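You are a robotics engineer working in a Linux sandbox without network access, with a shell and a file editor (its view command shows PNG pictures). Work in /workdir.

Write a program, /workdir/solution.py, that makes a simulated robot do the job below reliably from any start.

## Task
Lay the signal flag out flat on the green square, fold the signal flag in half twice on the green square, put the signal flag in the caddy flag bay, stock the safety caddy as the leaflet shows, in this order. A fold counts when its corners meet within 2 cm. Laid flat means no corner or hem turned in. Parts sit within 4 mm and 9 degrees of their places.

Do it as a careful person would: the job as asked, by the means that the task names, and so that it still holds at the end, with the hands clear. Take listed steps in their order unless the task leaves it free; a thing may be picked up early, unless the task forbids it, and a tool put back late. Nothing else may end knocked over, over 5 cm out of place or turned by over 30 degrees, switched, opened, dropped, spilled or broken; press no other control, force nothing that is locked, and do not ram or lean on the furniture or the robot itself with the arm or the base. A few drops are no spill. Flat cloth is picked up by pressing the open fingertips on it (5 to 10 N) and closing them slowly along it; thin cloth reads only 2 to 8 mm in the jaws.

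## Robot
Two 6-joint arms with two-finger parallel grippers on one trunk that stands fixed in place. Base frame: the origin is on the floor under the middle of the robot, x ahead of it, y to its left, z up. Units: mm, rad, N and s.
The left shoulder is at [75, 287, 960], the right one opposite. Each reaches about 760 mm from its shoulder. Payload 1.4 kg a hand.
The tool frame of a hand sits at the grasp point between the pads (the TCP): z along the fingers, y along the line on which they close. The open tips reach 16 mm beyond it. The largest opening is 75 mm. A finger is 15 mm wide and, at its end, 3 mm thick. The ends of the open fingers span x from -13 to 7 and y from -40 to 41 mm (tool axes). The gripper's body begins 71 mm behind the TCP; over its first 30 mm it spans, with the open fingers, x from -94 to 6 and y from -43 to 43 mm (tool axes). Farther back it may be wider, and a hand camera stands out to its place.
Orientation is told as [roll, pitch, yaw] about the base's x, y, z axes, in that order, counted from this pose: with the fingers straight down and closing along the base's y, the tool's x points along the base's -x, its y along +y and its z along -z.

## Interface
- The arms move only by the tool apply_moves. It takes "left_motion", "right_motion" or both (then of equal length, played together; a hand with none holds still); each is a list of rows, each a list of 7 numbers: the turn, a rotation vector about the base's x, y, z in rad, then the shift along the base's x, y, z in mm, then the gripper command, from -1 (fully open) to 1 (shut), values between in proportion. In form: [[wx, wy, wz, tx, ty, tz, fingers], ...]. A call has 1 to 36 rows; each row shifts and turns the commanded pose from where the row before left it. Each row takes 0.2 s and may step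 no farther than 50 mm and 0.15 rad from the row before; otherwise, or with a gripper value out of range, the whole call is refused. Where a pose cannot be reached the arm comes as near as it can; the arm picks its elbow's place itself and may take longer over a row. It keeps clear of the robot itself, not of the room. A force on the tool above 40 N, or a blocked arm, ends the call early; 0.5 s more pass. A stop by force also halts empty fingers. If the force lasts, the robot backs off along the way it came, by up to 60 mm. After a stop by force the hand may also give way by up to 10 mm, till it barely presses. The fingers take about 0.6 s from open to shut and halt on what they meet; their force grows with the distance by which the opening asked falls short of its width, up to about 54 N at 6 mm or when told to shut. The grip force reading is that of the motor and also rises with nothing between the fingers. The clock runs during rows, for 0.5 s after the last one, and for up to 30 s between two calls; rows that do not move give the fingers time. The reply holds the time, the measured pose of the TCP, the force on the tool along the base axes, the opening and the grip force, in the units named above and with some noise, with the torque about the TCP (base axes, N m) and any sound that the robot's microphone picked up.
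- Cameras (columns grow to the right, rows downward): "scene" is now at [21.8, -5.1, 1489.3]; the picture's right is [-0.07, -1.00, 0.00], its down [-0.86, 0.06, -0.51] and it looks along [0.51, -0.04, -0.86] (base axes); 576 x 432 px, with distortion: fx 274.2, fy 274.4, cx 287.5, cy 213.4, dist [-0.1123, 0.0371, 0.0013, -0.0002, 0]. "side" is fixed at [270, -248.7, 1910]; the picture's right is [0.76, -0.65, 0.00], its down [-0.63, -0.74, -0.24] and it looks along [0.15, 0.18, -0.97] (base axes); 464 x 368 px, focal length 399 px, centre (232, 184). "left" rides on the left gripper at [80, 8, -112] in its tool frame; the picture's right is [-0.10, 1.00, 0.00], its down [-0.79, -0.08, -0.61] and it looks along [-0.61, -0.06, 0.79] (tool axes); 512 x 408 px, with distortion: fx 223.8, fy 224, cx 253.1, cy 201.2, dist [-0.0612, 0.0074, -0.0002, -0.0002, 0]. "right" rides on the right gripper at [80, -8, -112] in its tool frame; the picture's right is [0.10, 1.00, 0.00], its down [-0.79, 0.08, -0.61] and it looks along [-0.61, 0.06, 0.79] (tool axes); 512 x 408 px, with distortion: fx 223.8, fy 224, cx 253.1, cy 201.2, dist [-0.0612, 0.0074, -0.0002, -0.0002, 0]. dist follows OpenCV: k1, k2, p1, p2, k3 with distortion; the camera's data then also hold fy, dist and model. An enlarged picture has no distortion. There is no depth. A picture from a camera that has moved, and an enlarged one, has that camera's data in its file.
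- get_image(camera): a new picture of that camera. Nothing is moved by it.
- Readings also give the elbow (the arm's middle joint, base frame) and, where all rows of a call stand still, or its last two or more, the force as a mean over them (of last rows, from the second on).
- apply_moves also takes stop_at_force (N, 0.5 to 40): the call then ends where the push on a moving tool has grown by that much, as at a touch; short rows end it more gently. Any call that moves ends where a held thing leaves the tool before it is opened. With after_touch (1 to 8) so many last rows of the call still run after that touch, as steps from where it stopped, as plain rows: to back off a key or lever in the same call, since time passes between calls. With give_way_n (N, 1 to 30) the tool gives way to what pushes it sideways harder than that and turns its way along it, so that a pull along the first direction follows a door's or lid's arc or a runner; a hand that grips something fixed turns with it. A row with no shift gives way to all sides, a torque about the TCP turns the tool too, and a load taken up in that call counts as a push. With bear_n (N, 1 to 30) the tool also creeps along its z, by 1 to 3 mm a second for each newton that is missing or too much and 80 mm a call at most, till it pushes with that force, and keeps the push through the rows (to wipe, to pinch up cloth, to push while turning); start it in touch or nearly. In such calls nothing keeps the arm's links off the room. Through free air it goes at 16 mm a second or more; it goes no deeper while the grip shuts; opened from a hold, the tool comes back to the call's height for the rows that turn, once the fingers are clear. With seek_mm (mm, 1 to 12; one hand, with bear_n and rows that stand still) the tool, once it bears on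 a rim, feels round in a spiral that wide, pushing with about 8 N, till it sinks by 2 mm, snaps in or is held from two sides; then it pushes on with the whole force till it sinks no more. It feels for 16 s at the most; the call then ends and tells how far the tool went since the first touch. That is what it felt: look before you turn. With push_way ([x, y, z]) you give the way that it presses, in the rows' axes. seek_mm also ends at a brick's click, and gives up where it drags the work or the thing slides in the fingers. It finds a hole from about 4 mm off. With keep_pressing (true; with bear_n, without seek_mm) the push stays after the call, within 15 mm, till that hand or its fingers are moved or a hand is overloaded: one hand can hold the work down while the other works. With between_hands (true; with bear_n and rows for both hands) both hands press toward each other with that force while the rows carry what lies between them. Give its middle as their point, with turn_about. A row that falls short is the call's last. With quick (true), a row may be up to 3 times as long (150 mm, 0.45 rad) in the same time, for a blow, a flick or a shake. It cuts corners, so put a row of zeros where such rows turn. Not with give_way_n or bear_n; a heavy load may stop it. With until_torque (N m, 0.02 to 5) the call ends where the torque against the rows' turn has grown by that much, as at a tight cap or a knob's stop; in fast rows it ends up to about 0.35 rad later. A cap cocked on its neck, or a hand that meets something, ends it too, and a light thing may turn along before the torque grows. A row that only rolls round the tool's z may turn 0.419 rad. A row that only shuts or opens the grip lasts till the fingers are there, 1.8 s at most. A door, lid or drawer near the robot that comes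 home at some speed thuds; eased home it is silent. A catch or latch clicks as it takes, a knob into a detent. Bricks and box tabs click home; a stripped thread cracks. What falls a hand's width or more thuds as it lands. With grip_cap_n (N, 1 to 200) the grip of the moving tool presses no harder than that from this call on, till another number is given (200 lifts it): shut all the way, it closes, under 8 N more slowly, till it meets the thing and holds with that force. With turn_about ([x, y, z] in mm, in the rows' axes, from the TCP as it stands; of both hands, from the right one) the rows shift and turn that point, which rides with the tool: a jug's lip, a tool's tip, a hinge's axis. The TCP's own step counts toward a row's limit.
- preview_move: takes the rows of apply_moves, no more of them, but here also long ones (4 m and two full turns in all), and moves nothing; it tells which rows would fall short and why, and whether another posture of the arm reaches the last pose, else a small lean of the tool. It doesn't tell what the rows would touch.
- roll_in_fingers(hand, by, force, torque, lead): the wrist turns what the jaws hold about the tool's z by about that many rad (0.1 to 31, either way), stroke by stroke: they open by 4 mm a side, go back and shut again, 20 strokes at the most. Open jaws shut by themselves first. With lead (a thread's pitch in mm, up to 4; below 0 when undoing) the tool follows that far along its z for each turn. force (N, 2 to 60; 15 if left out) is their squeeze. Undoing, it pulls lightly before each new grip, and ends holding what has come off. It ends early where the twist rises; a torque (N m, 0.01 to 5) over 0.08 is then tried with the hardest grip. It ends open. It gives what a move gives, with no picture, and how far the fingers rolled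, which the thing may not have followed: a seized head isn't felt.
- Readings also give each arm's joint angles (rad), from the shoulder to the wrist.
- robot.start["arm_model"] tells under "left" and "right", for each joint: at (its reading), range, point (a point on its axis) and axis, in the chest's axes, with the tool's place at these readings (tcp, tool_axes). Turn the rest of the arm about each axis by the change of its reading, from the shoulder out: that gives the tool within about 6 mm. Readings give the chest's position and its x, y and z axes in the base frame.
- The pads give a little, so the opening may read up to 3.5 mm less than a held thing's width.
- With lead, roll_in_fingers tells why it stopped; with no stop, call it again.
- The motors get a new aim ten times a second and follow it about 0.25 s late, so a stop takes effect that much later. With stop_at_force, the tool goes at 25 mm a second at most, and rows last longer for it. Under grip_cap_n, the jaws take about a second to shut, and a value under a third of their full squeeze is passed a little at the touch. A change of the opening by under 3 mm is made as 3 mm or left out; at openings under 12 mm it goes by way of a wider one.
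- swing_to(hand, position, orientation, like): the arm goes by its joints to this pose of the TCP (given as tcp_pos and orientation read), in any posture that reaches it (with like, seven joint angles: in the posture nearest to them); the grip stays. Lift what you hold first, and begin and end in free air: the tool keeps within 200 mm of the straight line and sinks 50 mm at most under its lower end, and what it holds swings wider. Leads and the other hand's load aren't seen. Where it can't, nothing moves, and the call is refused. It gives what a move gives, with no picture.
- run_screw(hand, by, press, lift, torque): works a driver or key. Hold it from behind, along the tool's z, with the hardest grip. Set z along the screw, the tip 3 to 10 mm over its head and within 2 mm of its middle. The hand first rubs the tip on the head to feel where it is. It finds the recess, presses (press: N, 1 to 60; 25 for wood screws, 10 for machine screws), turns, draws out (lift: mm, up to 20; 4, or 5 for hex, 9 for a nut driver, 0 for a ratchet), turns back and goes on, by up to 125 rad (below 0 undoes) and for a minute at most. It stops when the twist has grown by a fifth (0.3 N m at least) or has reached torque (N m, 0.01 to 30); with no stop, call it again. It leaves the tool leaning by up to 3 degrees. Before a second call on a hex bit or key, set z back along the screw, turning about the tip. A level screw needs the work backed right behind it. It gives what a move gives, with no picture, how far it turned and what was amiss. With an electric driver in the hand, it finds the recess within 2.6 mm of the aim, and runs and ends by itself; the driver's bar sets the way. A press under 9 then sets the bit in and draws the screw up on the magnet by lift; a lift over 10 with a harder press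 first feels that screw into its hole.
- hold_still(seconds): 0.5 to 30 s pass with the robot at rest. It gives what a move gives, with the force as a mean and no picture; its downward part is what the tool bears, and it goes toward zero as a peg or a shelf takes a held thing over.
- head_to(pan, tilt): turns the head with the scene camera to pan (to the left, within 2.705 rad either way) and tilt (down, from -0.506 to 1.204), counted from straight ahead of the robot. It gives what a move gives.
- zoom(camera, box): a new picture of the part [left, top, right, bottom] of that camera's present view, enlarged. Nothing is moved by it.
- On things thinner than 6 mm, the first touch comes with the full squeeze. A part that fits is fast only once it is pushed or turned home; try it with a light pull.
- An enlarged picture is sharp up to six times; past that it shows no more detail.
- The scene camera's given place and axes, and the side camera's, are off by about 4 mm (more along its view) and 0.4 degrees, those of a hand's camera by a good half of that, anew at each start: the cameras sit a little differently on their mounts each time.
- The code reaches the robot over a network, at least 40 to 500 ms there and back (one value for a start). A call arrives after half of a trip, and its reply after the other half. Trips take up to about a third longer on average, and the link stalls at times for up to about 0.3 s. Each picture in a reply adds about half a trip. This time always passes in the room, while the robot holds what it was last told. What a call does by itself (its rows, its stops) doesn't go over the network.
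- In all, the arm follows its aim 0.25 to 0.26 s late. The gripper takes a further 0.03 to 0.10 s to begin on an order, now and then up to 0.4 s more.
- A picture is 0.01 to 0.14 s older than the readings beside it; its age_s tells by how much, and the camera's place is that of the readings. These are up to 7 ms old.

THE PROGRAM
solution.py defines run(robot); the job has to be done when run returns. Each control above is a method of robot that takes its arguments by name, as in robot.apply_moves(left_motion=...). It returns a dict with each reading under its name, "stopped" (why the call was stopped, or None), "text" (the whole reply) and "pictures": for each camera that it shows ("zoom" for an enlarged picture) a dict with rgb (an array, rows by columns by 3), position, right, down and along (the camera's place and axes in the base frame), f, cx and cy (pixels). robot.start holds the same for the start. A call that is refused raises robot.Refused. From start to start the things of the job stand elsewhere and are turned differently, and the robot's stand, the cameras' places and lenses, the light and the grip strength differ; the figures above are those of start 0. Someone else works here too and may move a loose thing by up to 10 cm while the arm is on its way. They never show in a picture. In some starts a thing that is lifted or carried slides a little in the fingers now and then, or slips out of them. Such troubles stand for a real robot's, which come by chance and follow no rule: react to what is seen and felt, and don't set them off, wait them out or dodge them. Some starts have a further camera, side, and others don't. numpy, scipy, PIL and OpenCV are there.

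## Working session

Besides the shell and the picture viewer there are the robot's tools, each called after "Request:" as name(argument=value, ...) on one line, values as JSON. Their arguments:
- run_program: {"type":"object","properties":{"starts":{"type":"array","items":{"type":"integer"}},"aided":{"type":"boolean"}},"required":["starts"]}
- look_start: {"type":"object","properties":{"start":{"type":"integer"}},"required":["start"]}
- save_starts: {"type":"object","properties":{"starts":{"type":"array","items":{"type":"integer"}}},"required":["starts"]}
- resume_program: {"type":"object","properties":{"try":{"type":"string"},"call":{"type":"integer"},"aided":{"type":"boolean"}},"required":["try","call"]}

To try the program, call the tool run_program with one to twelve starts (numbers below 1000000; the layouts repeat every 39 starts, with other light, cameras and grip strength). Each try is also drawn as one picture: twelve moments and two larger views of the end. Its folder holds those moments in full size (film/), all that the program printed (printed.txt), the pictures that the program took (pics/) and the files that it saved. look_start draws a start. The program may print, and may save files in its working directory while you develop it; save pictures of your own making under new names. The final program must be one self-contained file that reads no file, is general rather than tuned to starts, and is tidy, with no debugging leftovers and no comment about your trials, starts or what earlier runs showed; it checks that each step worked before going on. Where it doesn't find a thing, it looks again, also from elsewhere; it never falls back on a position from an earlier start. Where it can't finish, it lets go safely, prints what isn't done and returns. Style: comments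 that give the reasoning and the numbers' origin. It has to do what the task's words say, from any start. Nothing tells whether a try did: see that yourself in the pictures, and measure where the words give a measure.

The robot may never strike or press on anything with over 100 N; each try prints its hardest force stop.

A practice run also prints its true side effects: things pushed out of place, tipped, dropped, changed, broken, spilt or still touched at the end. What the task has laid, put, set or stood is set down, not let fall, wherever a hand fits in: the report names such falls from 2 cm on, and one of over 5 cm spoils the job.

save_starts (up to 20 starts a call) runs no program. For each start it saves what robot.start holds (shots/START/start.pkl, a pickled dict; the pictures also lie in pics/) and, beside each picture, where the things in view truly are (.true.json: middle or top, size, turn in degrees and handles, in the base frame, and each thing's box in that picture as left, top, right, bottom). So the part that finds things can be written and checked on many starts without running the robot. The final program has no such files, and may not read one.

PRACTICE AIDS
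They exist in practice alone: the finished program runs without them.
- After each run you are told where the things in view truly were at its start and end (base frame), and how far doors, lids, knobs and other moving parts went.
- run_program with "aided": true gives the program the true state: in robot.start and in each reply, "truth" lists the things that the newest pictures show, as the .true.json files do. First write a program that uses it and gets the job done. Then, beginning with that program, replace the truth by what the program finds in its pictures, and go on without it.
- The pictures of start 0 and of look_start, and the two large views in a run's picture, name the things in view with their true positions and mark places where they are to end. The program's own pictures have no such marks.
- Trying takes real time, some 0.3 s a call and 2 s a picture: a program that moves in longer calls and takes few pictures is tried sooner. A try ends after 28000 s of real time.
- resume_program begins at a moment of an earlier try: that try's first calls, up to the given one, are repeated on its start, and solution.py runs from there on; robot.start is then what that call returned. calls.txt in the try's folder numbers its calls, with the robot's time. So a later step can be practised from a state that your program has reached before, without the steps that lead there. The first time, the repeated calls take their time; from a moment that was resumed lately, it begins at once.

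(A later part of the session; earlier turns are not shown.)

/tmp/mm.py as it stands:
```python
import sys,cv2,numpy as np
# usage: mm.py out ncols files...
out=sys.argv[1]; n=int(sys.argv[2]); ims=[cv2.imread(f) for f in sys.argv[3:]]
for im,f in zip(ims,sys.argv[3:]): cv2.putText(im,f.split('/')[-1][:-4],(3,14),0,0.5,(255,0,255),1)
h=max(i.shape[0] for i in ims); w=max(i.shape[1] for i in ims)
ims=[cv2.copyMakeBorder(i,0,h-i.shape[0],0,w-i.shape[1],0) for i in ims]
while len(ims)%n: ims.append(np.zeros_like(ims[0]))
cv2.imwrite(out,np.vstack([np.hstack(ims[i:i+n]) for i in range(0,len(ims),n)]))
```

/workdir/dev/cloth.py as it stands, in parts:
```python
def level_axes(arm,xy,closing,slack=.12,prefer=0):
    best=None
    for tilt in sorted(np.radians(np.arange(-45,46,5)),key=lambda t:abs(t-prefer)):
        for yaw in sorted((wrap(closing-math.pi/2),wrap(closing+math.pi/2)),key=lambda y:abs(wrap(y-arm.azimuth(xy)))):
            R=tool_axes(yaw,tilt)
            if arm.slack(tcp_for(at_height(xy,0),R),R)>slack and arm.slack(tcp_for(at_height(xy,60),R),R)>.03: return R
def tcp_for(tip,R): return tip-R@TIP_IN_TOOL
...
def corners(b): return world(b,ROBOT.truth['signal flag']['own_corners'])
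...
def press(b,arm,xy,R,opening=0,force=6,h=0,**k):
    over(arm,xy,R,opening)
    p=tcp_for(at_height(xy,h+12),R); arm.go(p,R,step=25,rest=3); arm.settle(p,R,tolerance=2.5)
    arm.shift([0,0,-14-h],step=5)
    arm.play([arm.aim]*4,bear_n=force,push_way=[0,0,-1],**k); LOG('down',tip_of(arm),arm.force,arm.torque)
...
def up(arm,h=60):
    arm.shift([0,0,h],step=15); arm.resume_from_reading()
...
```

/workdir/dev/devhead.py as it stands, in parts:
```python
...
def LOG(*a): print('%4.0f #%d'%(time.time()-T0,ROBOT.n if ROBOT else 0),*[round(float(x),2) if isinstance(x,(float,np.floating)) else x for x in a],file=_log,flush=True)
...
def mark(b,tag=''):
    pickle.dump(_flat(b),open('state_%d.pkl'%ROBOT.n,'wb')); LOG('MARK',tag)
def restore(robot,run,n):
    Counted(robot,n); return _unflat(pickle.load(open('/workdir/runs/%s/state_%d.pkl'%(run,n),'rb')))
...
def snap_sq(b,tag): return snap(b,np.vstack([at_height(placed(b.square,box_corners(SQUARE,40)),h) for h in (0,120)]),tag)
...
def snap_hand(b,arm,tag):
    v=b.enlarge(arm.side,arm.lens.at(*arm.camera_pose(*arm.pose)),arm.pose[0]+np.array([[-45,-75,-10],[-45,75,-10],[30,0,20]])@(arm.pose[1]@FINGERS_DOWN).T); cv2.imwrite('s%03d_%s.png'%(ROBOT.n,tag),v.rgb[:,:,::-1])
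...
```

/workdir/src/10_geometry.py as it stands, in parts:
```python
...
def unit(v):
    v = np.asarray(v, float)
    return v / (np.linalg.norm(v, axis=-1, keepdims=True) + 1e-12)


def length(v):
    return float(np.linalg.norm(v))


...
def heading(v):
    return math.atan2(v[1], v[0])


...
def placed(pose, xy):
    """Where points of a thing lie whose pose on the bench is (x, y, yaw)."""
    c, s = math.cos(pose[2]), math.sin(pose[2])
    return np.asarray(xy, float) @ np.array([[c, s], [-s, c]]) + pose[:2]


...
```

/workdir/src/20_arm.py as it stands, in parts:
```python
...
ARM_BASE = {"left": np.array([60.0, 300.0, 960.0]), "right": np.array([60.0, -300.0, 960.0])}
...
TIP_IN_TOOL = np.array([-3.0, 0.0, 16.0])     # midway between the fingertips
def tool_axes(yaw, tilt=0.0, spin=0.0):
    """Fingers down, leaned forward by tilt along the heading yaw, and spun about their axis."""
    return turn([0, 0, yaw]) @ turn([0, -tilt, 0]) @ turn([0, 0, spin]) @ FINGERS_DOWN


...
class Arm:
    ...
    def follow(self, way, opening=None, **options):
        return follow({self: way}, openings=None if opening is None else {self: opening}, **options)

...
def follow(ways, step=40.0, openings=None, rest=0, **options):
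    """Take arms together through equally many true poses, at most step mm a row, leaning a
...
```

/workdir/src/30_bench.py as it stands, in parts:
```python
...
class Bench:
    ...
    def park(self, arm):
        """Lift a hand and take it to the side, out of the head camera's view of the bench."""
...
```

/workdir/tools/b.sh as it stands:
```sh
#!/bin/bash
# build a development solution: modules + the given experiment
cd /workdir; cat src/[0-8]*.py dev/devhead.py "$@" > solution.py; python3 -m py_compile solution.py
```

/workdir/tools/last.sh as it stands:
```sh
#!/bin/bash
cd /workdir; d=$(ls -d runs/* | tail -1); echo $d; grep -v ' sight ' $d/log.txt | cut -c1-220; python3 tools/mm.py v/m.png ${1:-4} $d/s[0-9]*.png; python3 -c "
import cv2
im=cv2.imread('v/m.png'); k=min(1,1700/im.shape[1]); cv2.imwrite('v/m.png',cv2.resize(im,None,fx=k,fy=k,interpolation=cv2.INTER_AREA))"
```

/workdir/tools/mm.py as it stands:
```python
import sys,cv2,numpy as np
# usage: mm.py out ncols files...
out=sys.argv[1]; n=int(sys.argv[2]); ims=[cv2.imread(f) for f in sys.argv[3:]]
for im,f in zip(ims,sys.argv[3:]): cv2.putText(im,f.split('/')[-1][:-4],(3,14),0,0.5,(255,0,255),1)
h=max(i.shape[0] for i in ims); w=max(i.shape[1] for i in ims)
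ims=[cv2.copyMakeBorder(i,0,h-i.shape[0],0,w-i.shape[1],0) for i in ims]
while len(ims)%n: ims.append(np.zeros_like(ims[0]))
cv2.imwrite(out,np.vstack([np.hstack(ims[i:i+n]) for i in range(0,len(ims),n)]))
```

Request:
resume_program(try="009_start0", call=38, aided=true)

```text
start 0: the program ran to its end; ended at 98 s after 23 calls; force stops 0; side effects: none; picture: runs/019_start0/film.png
truly, at the start (base frame, mm): signal flag middle [485.0, 176.0, 743.0], its own corners [[326.0, 320.0, 740.0], [334.0, 25.0, 740.0], [550.0, 239.0, 741.0], [629.0, 351.0, 740.0]], 74% lying open; green square top [485.0, 215.0, 740.0], turned -90.0 degrees; caddy flag bay top [437.0, -135.0, 744.0], turned -90.0 degrees; signal horn middle [485.0, -342.0, 804.0], turned 43.0 degrees; flashlight middle [572.0, -547.0, 797.0], turned 57.0 degrees; spare plug tube middle [487.0, -420.0, 790.0], turned -137.0 degrees; shear pin tube middle [365.0, -455.0, 775.0], turned -53.0 degrees; large bung middle [425.0, -474.0, 782.0], turned 18.0 degrees; medium bung middle [553.0, -440.0, 776.0], turned -125.0 degrees; small bung middle [420.0, -359.0, 770.0], turned -109.0 degrees; patch tub middle [360.0, -324.0, 778.0], turned -177.0 degrees; safety caddy middle [500.0, -135.0, 760.0], turned -90.0 degrees
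truly, at the end (base frame, mm): signal flag middle [490.0, 180.0, 745.0], its own corners [[353.0, 330.0, 740.0], [342.0, 37.0, 740.0], [547.0, 236.0, 748.0], [607.0, 341.0, 740.0]], 64% lying open; green square top [485.0, 215.0, 740.0], turned -90.0 degrees; caddy flag bay top [437.0, -135.0, 744.0], turned -90.0 degrees; signal horn middle [485.0, -342.0, 804.0], turned 43.0 degrees; flashlight middle [572.0, -547.0, 797.0], turned 57.0 degrees; spare plug tube middle [487.0, -420.0, 790.0], turned -137.0 degrees; shear pin tube middle [365.0, -455.0, 775.0], turned -53.0 degrees; large bung middle [425.0, -474.0, 782.0], turned 18.0 degrees; medium bung middle [553.0, -440.0, 776.0], turned -125.0 degrees; small bung middle [420.0, -359.0, 770.0], turned -109.0 degrees; patch tub middle [360.0, -324.0, 778.0], turned -177.0 degrees
```

```bash
cd /workdir; tools/last.sh 4
```

```text
runs/019_start0
   1 #39 snap start [[326.0, 320.0, 740.0], [334.0, 25.0, 740.0], [550.0, 239.0, 741.0], [629.0, 351.0, 740.0]] 769.0 0.74
   8 #43 down [541.79 235.53 737.49] [-2.53  0.59  4.85] [-0.22 -0.01 -0.04]
  14 #45 shut 38 [543.09 234.46 737.8 ] [-1.94 -0.32  6.86] 36.3
  15 #46 MARK 
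  21 #47 shut 22 [543.07 234.77 737.68] [-0.84  0.    5.96] 20.3
  22 #48 MARK 
  29 #49 shut 10 [543.17 234.12 737.69] [ 0.09 -0.43  6.89] 9.1
  31 #50 MARK 
  37 #51 open 30 [543.29 235.06 737.89] [0.19 0.11 7.57] 29.8
  39 #52 MARK 
  44 #53 open 45 [543.18 236.03 737.98] [0.51 0.87 7.5 ] 45.1
  46 #54 MARK 
  52 #55 open 58 [543.37 237.   738.16] [0.46 1.26 7.55] 57.9
  54 #56 MARK 
  61 #57 up [542.66 236.03 742.55] [ 1.25 -0.16 -1.48] 58.1 None
  63 #58 MARK 
  70 #60 snap end [[353.0, 330.0, 740.0], [342.0, 37.0, 740.0], [547.0, 236.0, 748.0], [607.0, 341.0, 740.0]] 770.0 0.64
  71 #61 snap C [[353.0, 330.0, 740.0], [342.0, 37.0, 740.0], [547.0, 236.0, 748.0], [607.0, 341.0, 740.0]] 770.0 0.64
```

View /workdir/v/m.png

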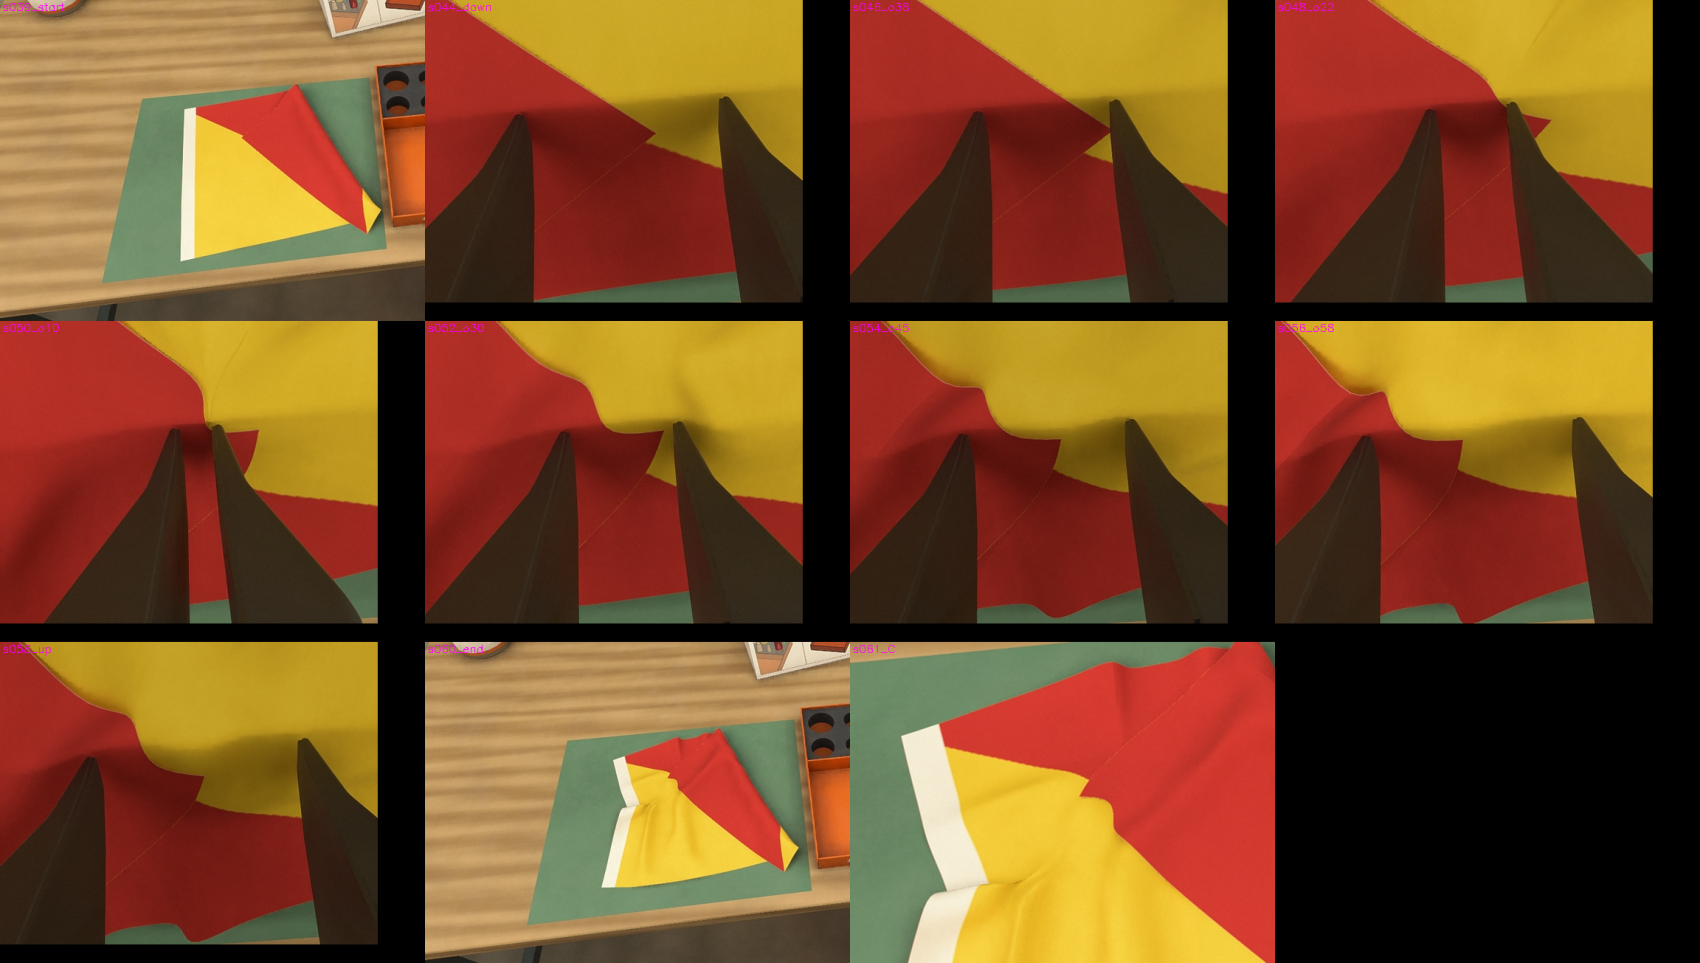

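```bash
cd /workdir; cat >> dev/cloth.py <<'E'
def glide(b,arm,way,force=3,step=20):
    "way: list of (xy,R); the command keeps its offset from the reading at the start"
    p0,R0=arm.aimed; t0=arm.tip; z=(p0+R0@TIP_IN_TOOL)[2]
    s=follow({arm:[(tcp_for(np.r_[xy,z],R),R) for xy,R in way]},step=step,bear_n=force,push_way=[0,0,-1]); LOG('glide',arm.tip,arm.force,s)
E
cat > dev/e15.py <<'E'
def run(robot):
    b=restore(robot,'009_start0',38); L,R=b.left,b.right; snap_sq(b,'start'); arm=L
    A,B,C,D=corners(b); u=unit(D-A); v=np.array([u[1],-u[0]])
    c=(A+D)/2+v*140; G=lambda x,y:placed(b.square,(x,y))
    y0=math.pi/2; turnby=-math.pi-heading(u)
    press(b,L,c,tool_axes(y0),75,3)
    glide(b,L,[(G(0,25),tool_axes(y0))]); snap_sq(b,'moved')
    for k in (1/3,2/3,1):
        glide(b,L,[(G(0,25),tool_axes(y0+k*turnby))]); snap_sq(b,'turned')
    glide(b,L,[(G(0,-50),tool_axes(y0+turnby))])
    up(L); b.park(L); snap_sq(b,'end'); mark(b)
E
tools/b.sh dev/cloth.py dev/e15.py
```

```text
(no output)
```

Request:
resume_program(try="009_start0", call=38, aided=true)

```text
start 0: the program ran to its end; ended at 99 s after 17 calls; force stops 0; side effects: none; picture: runs/020_start0/film.png
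truly, at the start (base frame, mm): signal flag middle [485.0, 176.0, 743.0], its own corners [[326.0, 320.0, 740.0], [334.0, 25.0, 740.0], [550.0, 239.0, 741.0], [629.0, 351.0, 740.0]], 74% lying open; green square top [485.0, 215.0, 740.0], turned -90.0 degrees; caddy flag bay top [437.0, -135.0, 744.0], turned -90.0 degrees; signal horn middle [485.0, -342.0, 804.0], turned 43.0 degrees; flashlight middle [572.0, -547.0, 797.0], turned 57.0 degrees; spare plug tube middle [487.0, -420.0, 790.0], turned -137.0 degrees; shear pin tube middle [365.0, -455.0, 775.0], turned -53.0 degrees; large bung middle [425.0, -474.0, 782.0], turned 18.0 degrees; medium bung middle [553.0, -440.0, 776.0], turned -125.0 degrees; small bung middle [420.0, -359.0, 770.0], turned -109.0 degrees; patch tub middle [360.0, -324.0, 778.0], turned -177.0 degrees; safety caddy middle [500.0, -135.0, 760.0], turned -90.0 degrees
truly, at the end (base frame, mm): signal flag middle [482.0, 200.0, 749.0], its own corners [[614.0, 303.0, 740.0], [353.0, 308.0, 741.0], [511.0, 171.0, 777.0], [625.0, 167.0, 741.0]], 35% lying open; green square top [485.0, 215.0, 740.0], turned -90.0 degrees; caddy flag bay top [437.0, -135.0, 744.0], turned -90.0 degrees; signal horn middle [485.0, -342.0, 804.0], turned 43.0 degrees; flashlight middle [572.0, -547.0, 797.0], turned 57.0 degrees; spare plug tube middle [487.0, -420.0, 790.0], turned -137.0 degrees; shear pin tube middle [365.0, -455.0, 775.0], turned -53.0 degrees; large bung middle [425.0, -474.0, 782.0], turned 18.0 degrees; medium bung middle [553.0, -440.0, 776.0], turned -125.0 degrees; small bung middle [420.0, -359.0, 770.0], turned -109.0 degrees; patch tub middle [360.0, -324.0, 778.0], turned -177.0 degrees
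```

```bash
cd /workdir; tools/last.sh 3
```

```text
runs/020_start0
   1 #39 snap start [[326.0, 320.0, 740.0], [334.0, 25.0, 740.0], [550.0, 239.0, 741.0], [629.0, 351.0, 740.0]] 769.0 0.74
  10 #43 down [484.12 198.89 736.56] [-0.03  0.27  2.94] [ 0.04  0.2  -0.06]
  16 #44 glide [477.37 234.38 736.21] [ 4.3 -1.1  4.2] None
  18 #45 snap moved [[326.0, 336.0, 740.0], [336.0, 48.0, 740.0], [545.0, 264.0, 748.0], [630.0, 357.0, 740.0]] 775.0 0.68
  32 #46 glide [474.67 237.11 736.27] [-3.1  0.   5.3] None
  35 #47 snap turned [[332.0, 346.0, 740.0], [335.0, 98.0, 741.0], [525.0, 267.0, 759.0], [635.0, 361.0, 740.0]] 782.0 0.6
  48 #48 glide [470.52 242.39 736.18] [ 1.2 -1.5  7.1] None
  50 #49 snap turned [[402.0, 386.0, 740.0], [306.0, 185.0, 740.0], [502.0, 254.0, 766.0], [646.0, 292.0, 743.0]] 780.0 0.45
  64 #50 glide [472.95 245.27 736.35] [ 2.3 -0.3  2.8] None
  67 #51 snap turned [[564.0, 384.0, 742.0], [323.0, 270.0, 740.0], [502.0, 244.0, 777.0], [633.0, 182.0, 747.0]] 790.0 0.36
  76 #52 glide [480.58 171.55 736.83] [-2.5  2.2  3. ] None
 100 #55 snap end [[614.0, 303.0, 740.0], [353.0, 308.0, 741.0], [511.0, 171.0, 777.0], [625.0, 167.0, 741.0]] 779.0 0.35
 100 #55 MARK 
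```

View /workdir/v/m.png

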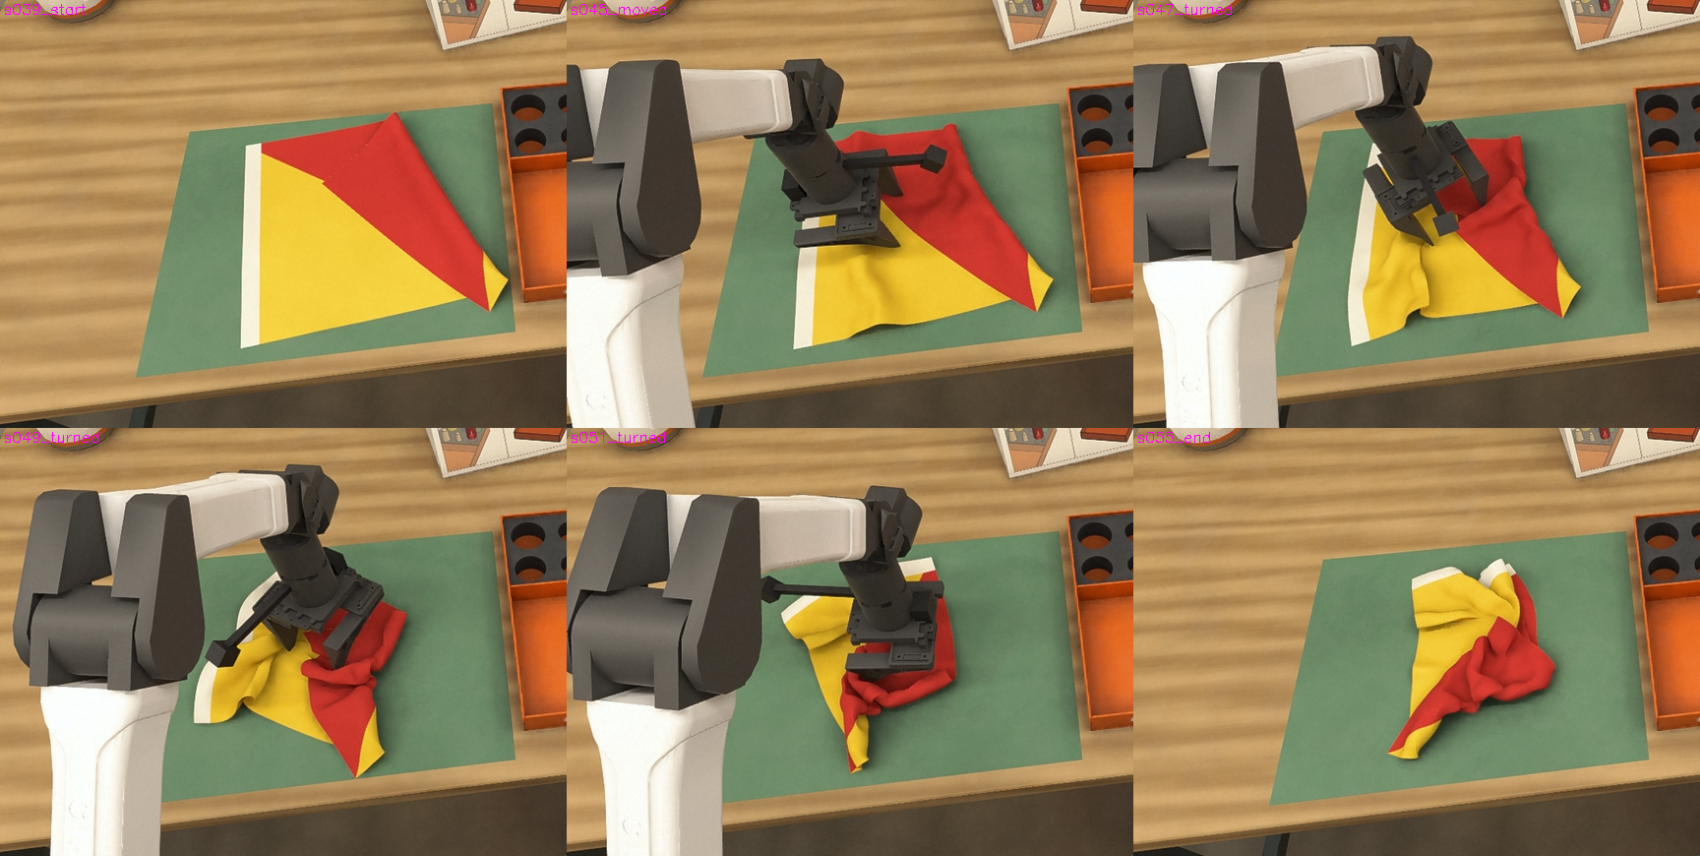

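```bash
cd /workdir; cat > dev/e16.py <<'E'
def stroke(b,holder,at,wiper,a,e,opening=40,force=2,tag='',hold_open=40):
    d=unit(e-a); cl=heading(d)+math.pi/2
    press(b,holder,at,level_axes(holder,at,cl,prefer=.35),hold_open,9,keep_pressing=True)
    far=max((a,e),key=lambda p:length(p-ARM_BASE[wiper.side][:2]))
    Rw=level_axes(wiper,far,cl); press(b,wiper,a,Rw,opening,force)
    snap_hand(b,wiper,tag+'0')
    glide(b,wiper,[((a+e)/2,Rw)],force,step=12); snap_hand(b,wiper,tag+'1')
    glide(b,wiper,[(e,Rw)],force,step=12); snap_hand(b,wiper,tag+'2')
    up(wiper); up(holder); b.park(b.right); b.park(b.left); snap_sq(b,tag); mark(b)
def run(robot):
    b=restore(robot,'012_start0',73); L,R=b.left,b.right; snap_sq(b,'start')
    A,B,C,D=corners(b); P=lambda x,y:np.array([x,y],float); LOG(A,B,C,D)
    stroke(b,L,P(375,335),R,P(375,150),P(375,0+10),tag='y')
    stroke(b,R,P(375,90),L,P(375,320),P(375,450),tag='yy')
    stroke(b,L,P(540,130),R,P(385,130),P(270,130),tag='x')
E
tools/b.sh dev/cloth.py dev/e16.py
```

```text
(no output)
```

Request:
resume_program(try="012_start0", call=73, aided=true)

```text
start 0: the program ran to its end; ended at 260 s after 62 calls; force stops 0; side effects: none; picture: runs/021_start0/film.png
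truly, at the start (base frame, mm): signal flag middle [485.0, 176.0, 743.0], its own corners [[326.0, 320.0, 740.0], [334.0, 25.0, 740.0], [550.0, 239.0, 741.0], [629.0, 351.0, 740.0]], 74% lying open; green square top [485.0, 215.0, 740.0], turned -90.0 degrees; caddy flag bay top [437.0, -135.0, 744.0], turned -90.0 degrees; signal horn middle [485.0, -342.0, 804.0], turned 43.0 degrees; flashlight middle [572.0, -547.0, 797.0], turned 57.0 degrees; spare plug tube middle [487.0, -420.0, 790.0], turned -137.0 degrees; shear pin tube middle [365.0, -455.0, 775.0], turned -53.0 degrees; large bung middle [425.0, -474.0, 782.0], turned 18.0 degrees; medium bung middle [553.0, -440.0, 776.0], turned -125.0 degrees; small bung middle [420.0, -359.0, 770.0], turned -109.0 degrees; patch tub middle [360.0, -324.0, 778.0], turned -177.0 degrees; safety caddy middle [500.0, -135.0, 760.0], turned -90.0 degrees
truly, at the end (base frame, mm): signal flag middle [433.0, 229.0, 743.0], its own corners [[323.0, 363.0, 743.0], [348.0, 78.0, 745.0], [538.0, 23.0, 740.0], [576.0, 398.0, 740.0]], 67% lying open; green square top [485.0, 215.0, 740.0], turned -90.0 degrees; caddy flag bay top [437.0, -135.0, 744.0], turned -90.0 degrees; signal horn middle [485.0, -342.0, 804.0], turned 43.0 degrees; flashlight middle [572.0, -547.0, 797.0], turned 57.0 degrees; spare plug tube middle [487.0, -420.0, 790.0], turned -137.0 degrees; shear pin tube middle [365.0, -455.0, 775.0], turned -53.0 degrees; large bung middle [425.0, -474.0, 782.0], turned 18.0 degrees; medium bung middle [553.0, -440.0, 776.0], turned -125.0 degrees; small bung middle [420.0, -359.0, 770.0], turned -109.0 degrees; patch tub middle [360.0, -324.0, 778.0], turned -177.0 degrees
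```

```bash
cd /workdir; tools/last.sh 4
```

```text
runs/021_start0
   1 #74 snap start [[322.0, 364.0, 740.0], [332.0, 74.0, 746.0], [599.0, 37.0, 740.0], [580.0, 413.0, 740.0]] 774.0 0.78
   1 #74 [314.18 364.85] [326.58  74.94] [593.88  40.16] [571.76 415.99]
   9 #78 down [374.18 333.35 739.42] [-1.01 -0.27 11.46] [-0.07  0.19  0.06]
  30 #83 down [374.81 155.15 746.41] [-1.53 -3.88  6.33] [0.47 0.06 0.03]
  40 #85 glide [377.18  88.57 742.51] [1.4 4.2 2.1] None
  50 #87 glide [379.01  21.16 741.09] [1.4 3.4 2.8] None
  65 #93 snap y [[319.0, 366.0, 740.0], [351.0, 69.0, 748.0], [559.0, 22.0, 740.0], [579.0, 392.0, 740.0]] 767.0 0.7
  65 #93 MARK 
  76 #98 down [374.53  88.38 740.81] [ 0.75 -0.31  9.68] [-0.12  0.18  0.  ]
  95 #103 down [373.72 319.99 736.39] [-0.29 -0.13  1.64] [0.07 0.05 0.02]
 105 #105 glide [374.94 377.72 736.29] [-2.5 -2.4  1.8] None
 117 #107 glide [374.02 443.35 735.24] [-1.7 -2.7  1. ] None
 130 #113 snap yy [[323.0, 363.0, 743.0], [348.0, 77.0, 744.0], [534.0, 21.0, 740.0], [577.0, 396.0, 740.0]] 757.0 0.67
 130 #113 MARK 
 139 #118 down [538.65 130.6  738.76] [-3.5   0.65  8.53] [0.09 0.   0.03]
 150 #119 STOPPED out of reach
 153 #120 STOPPED out of reach
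 155 #121 STOPPED out of reach
 157 #122 STOPPED out of reach
 159 #123 STOPPED out of reach
 161 #124 STOPPED out of reach
 165 #125 down [412.99  47.94 885.58] [2.79 2.82 0.6 ] [0.01 0.02 0.01]
 169 #127 STOPPED out of reach
 169 #127 glide [412.41  49.68 885.85] [-1.  -1.5 -1. ] out of reach
 173 #129 STOPPED out of reach
 173 #129 glide [397.85  55.95 885.65] [3.3 1.8 1.4] out of reach
 179 #131 STOPPED out of reach
 189 #135 snap x [[323.0, 363.0, 743.0], [348.0, 78.0, 745.0], [538.0, 23.0, 740.0], [576.0, 398.0, 740.0]] 758.0 0.67
 189 #135 MARK 
```

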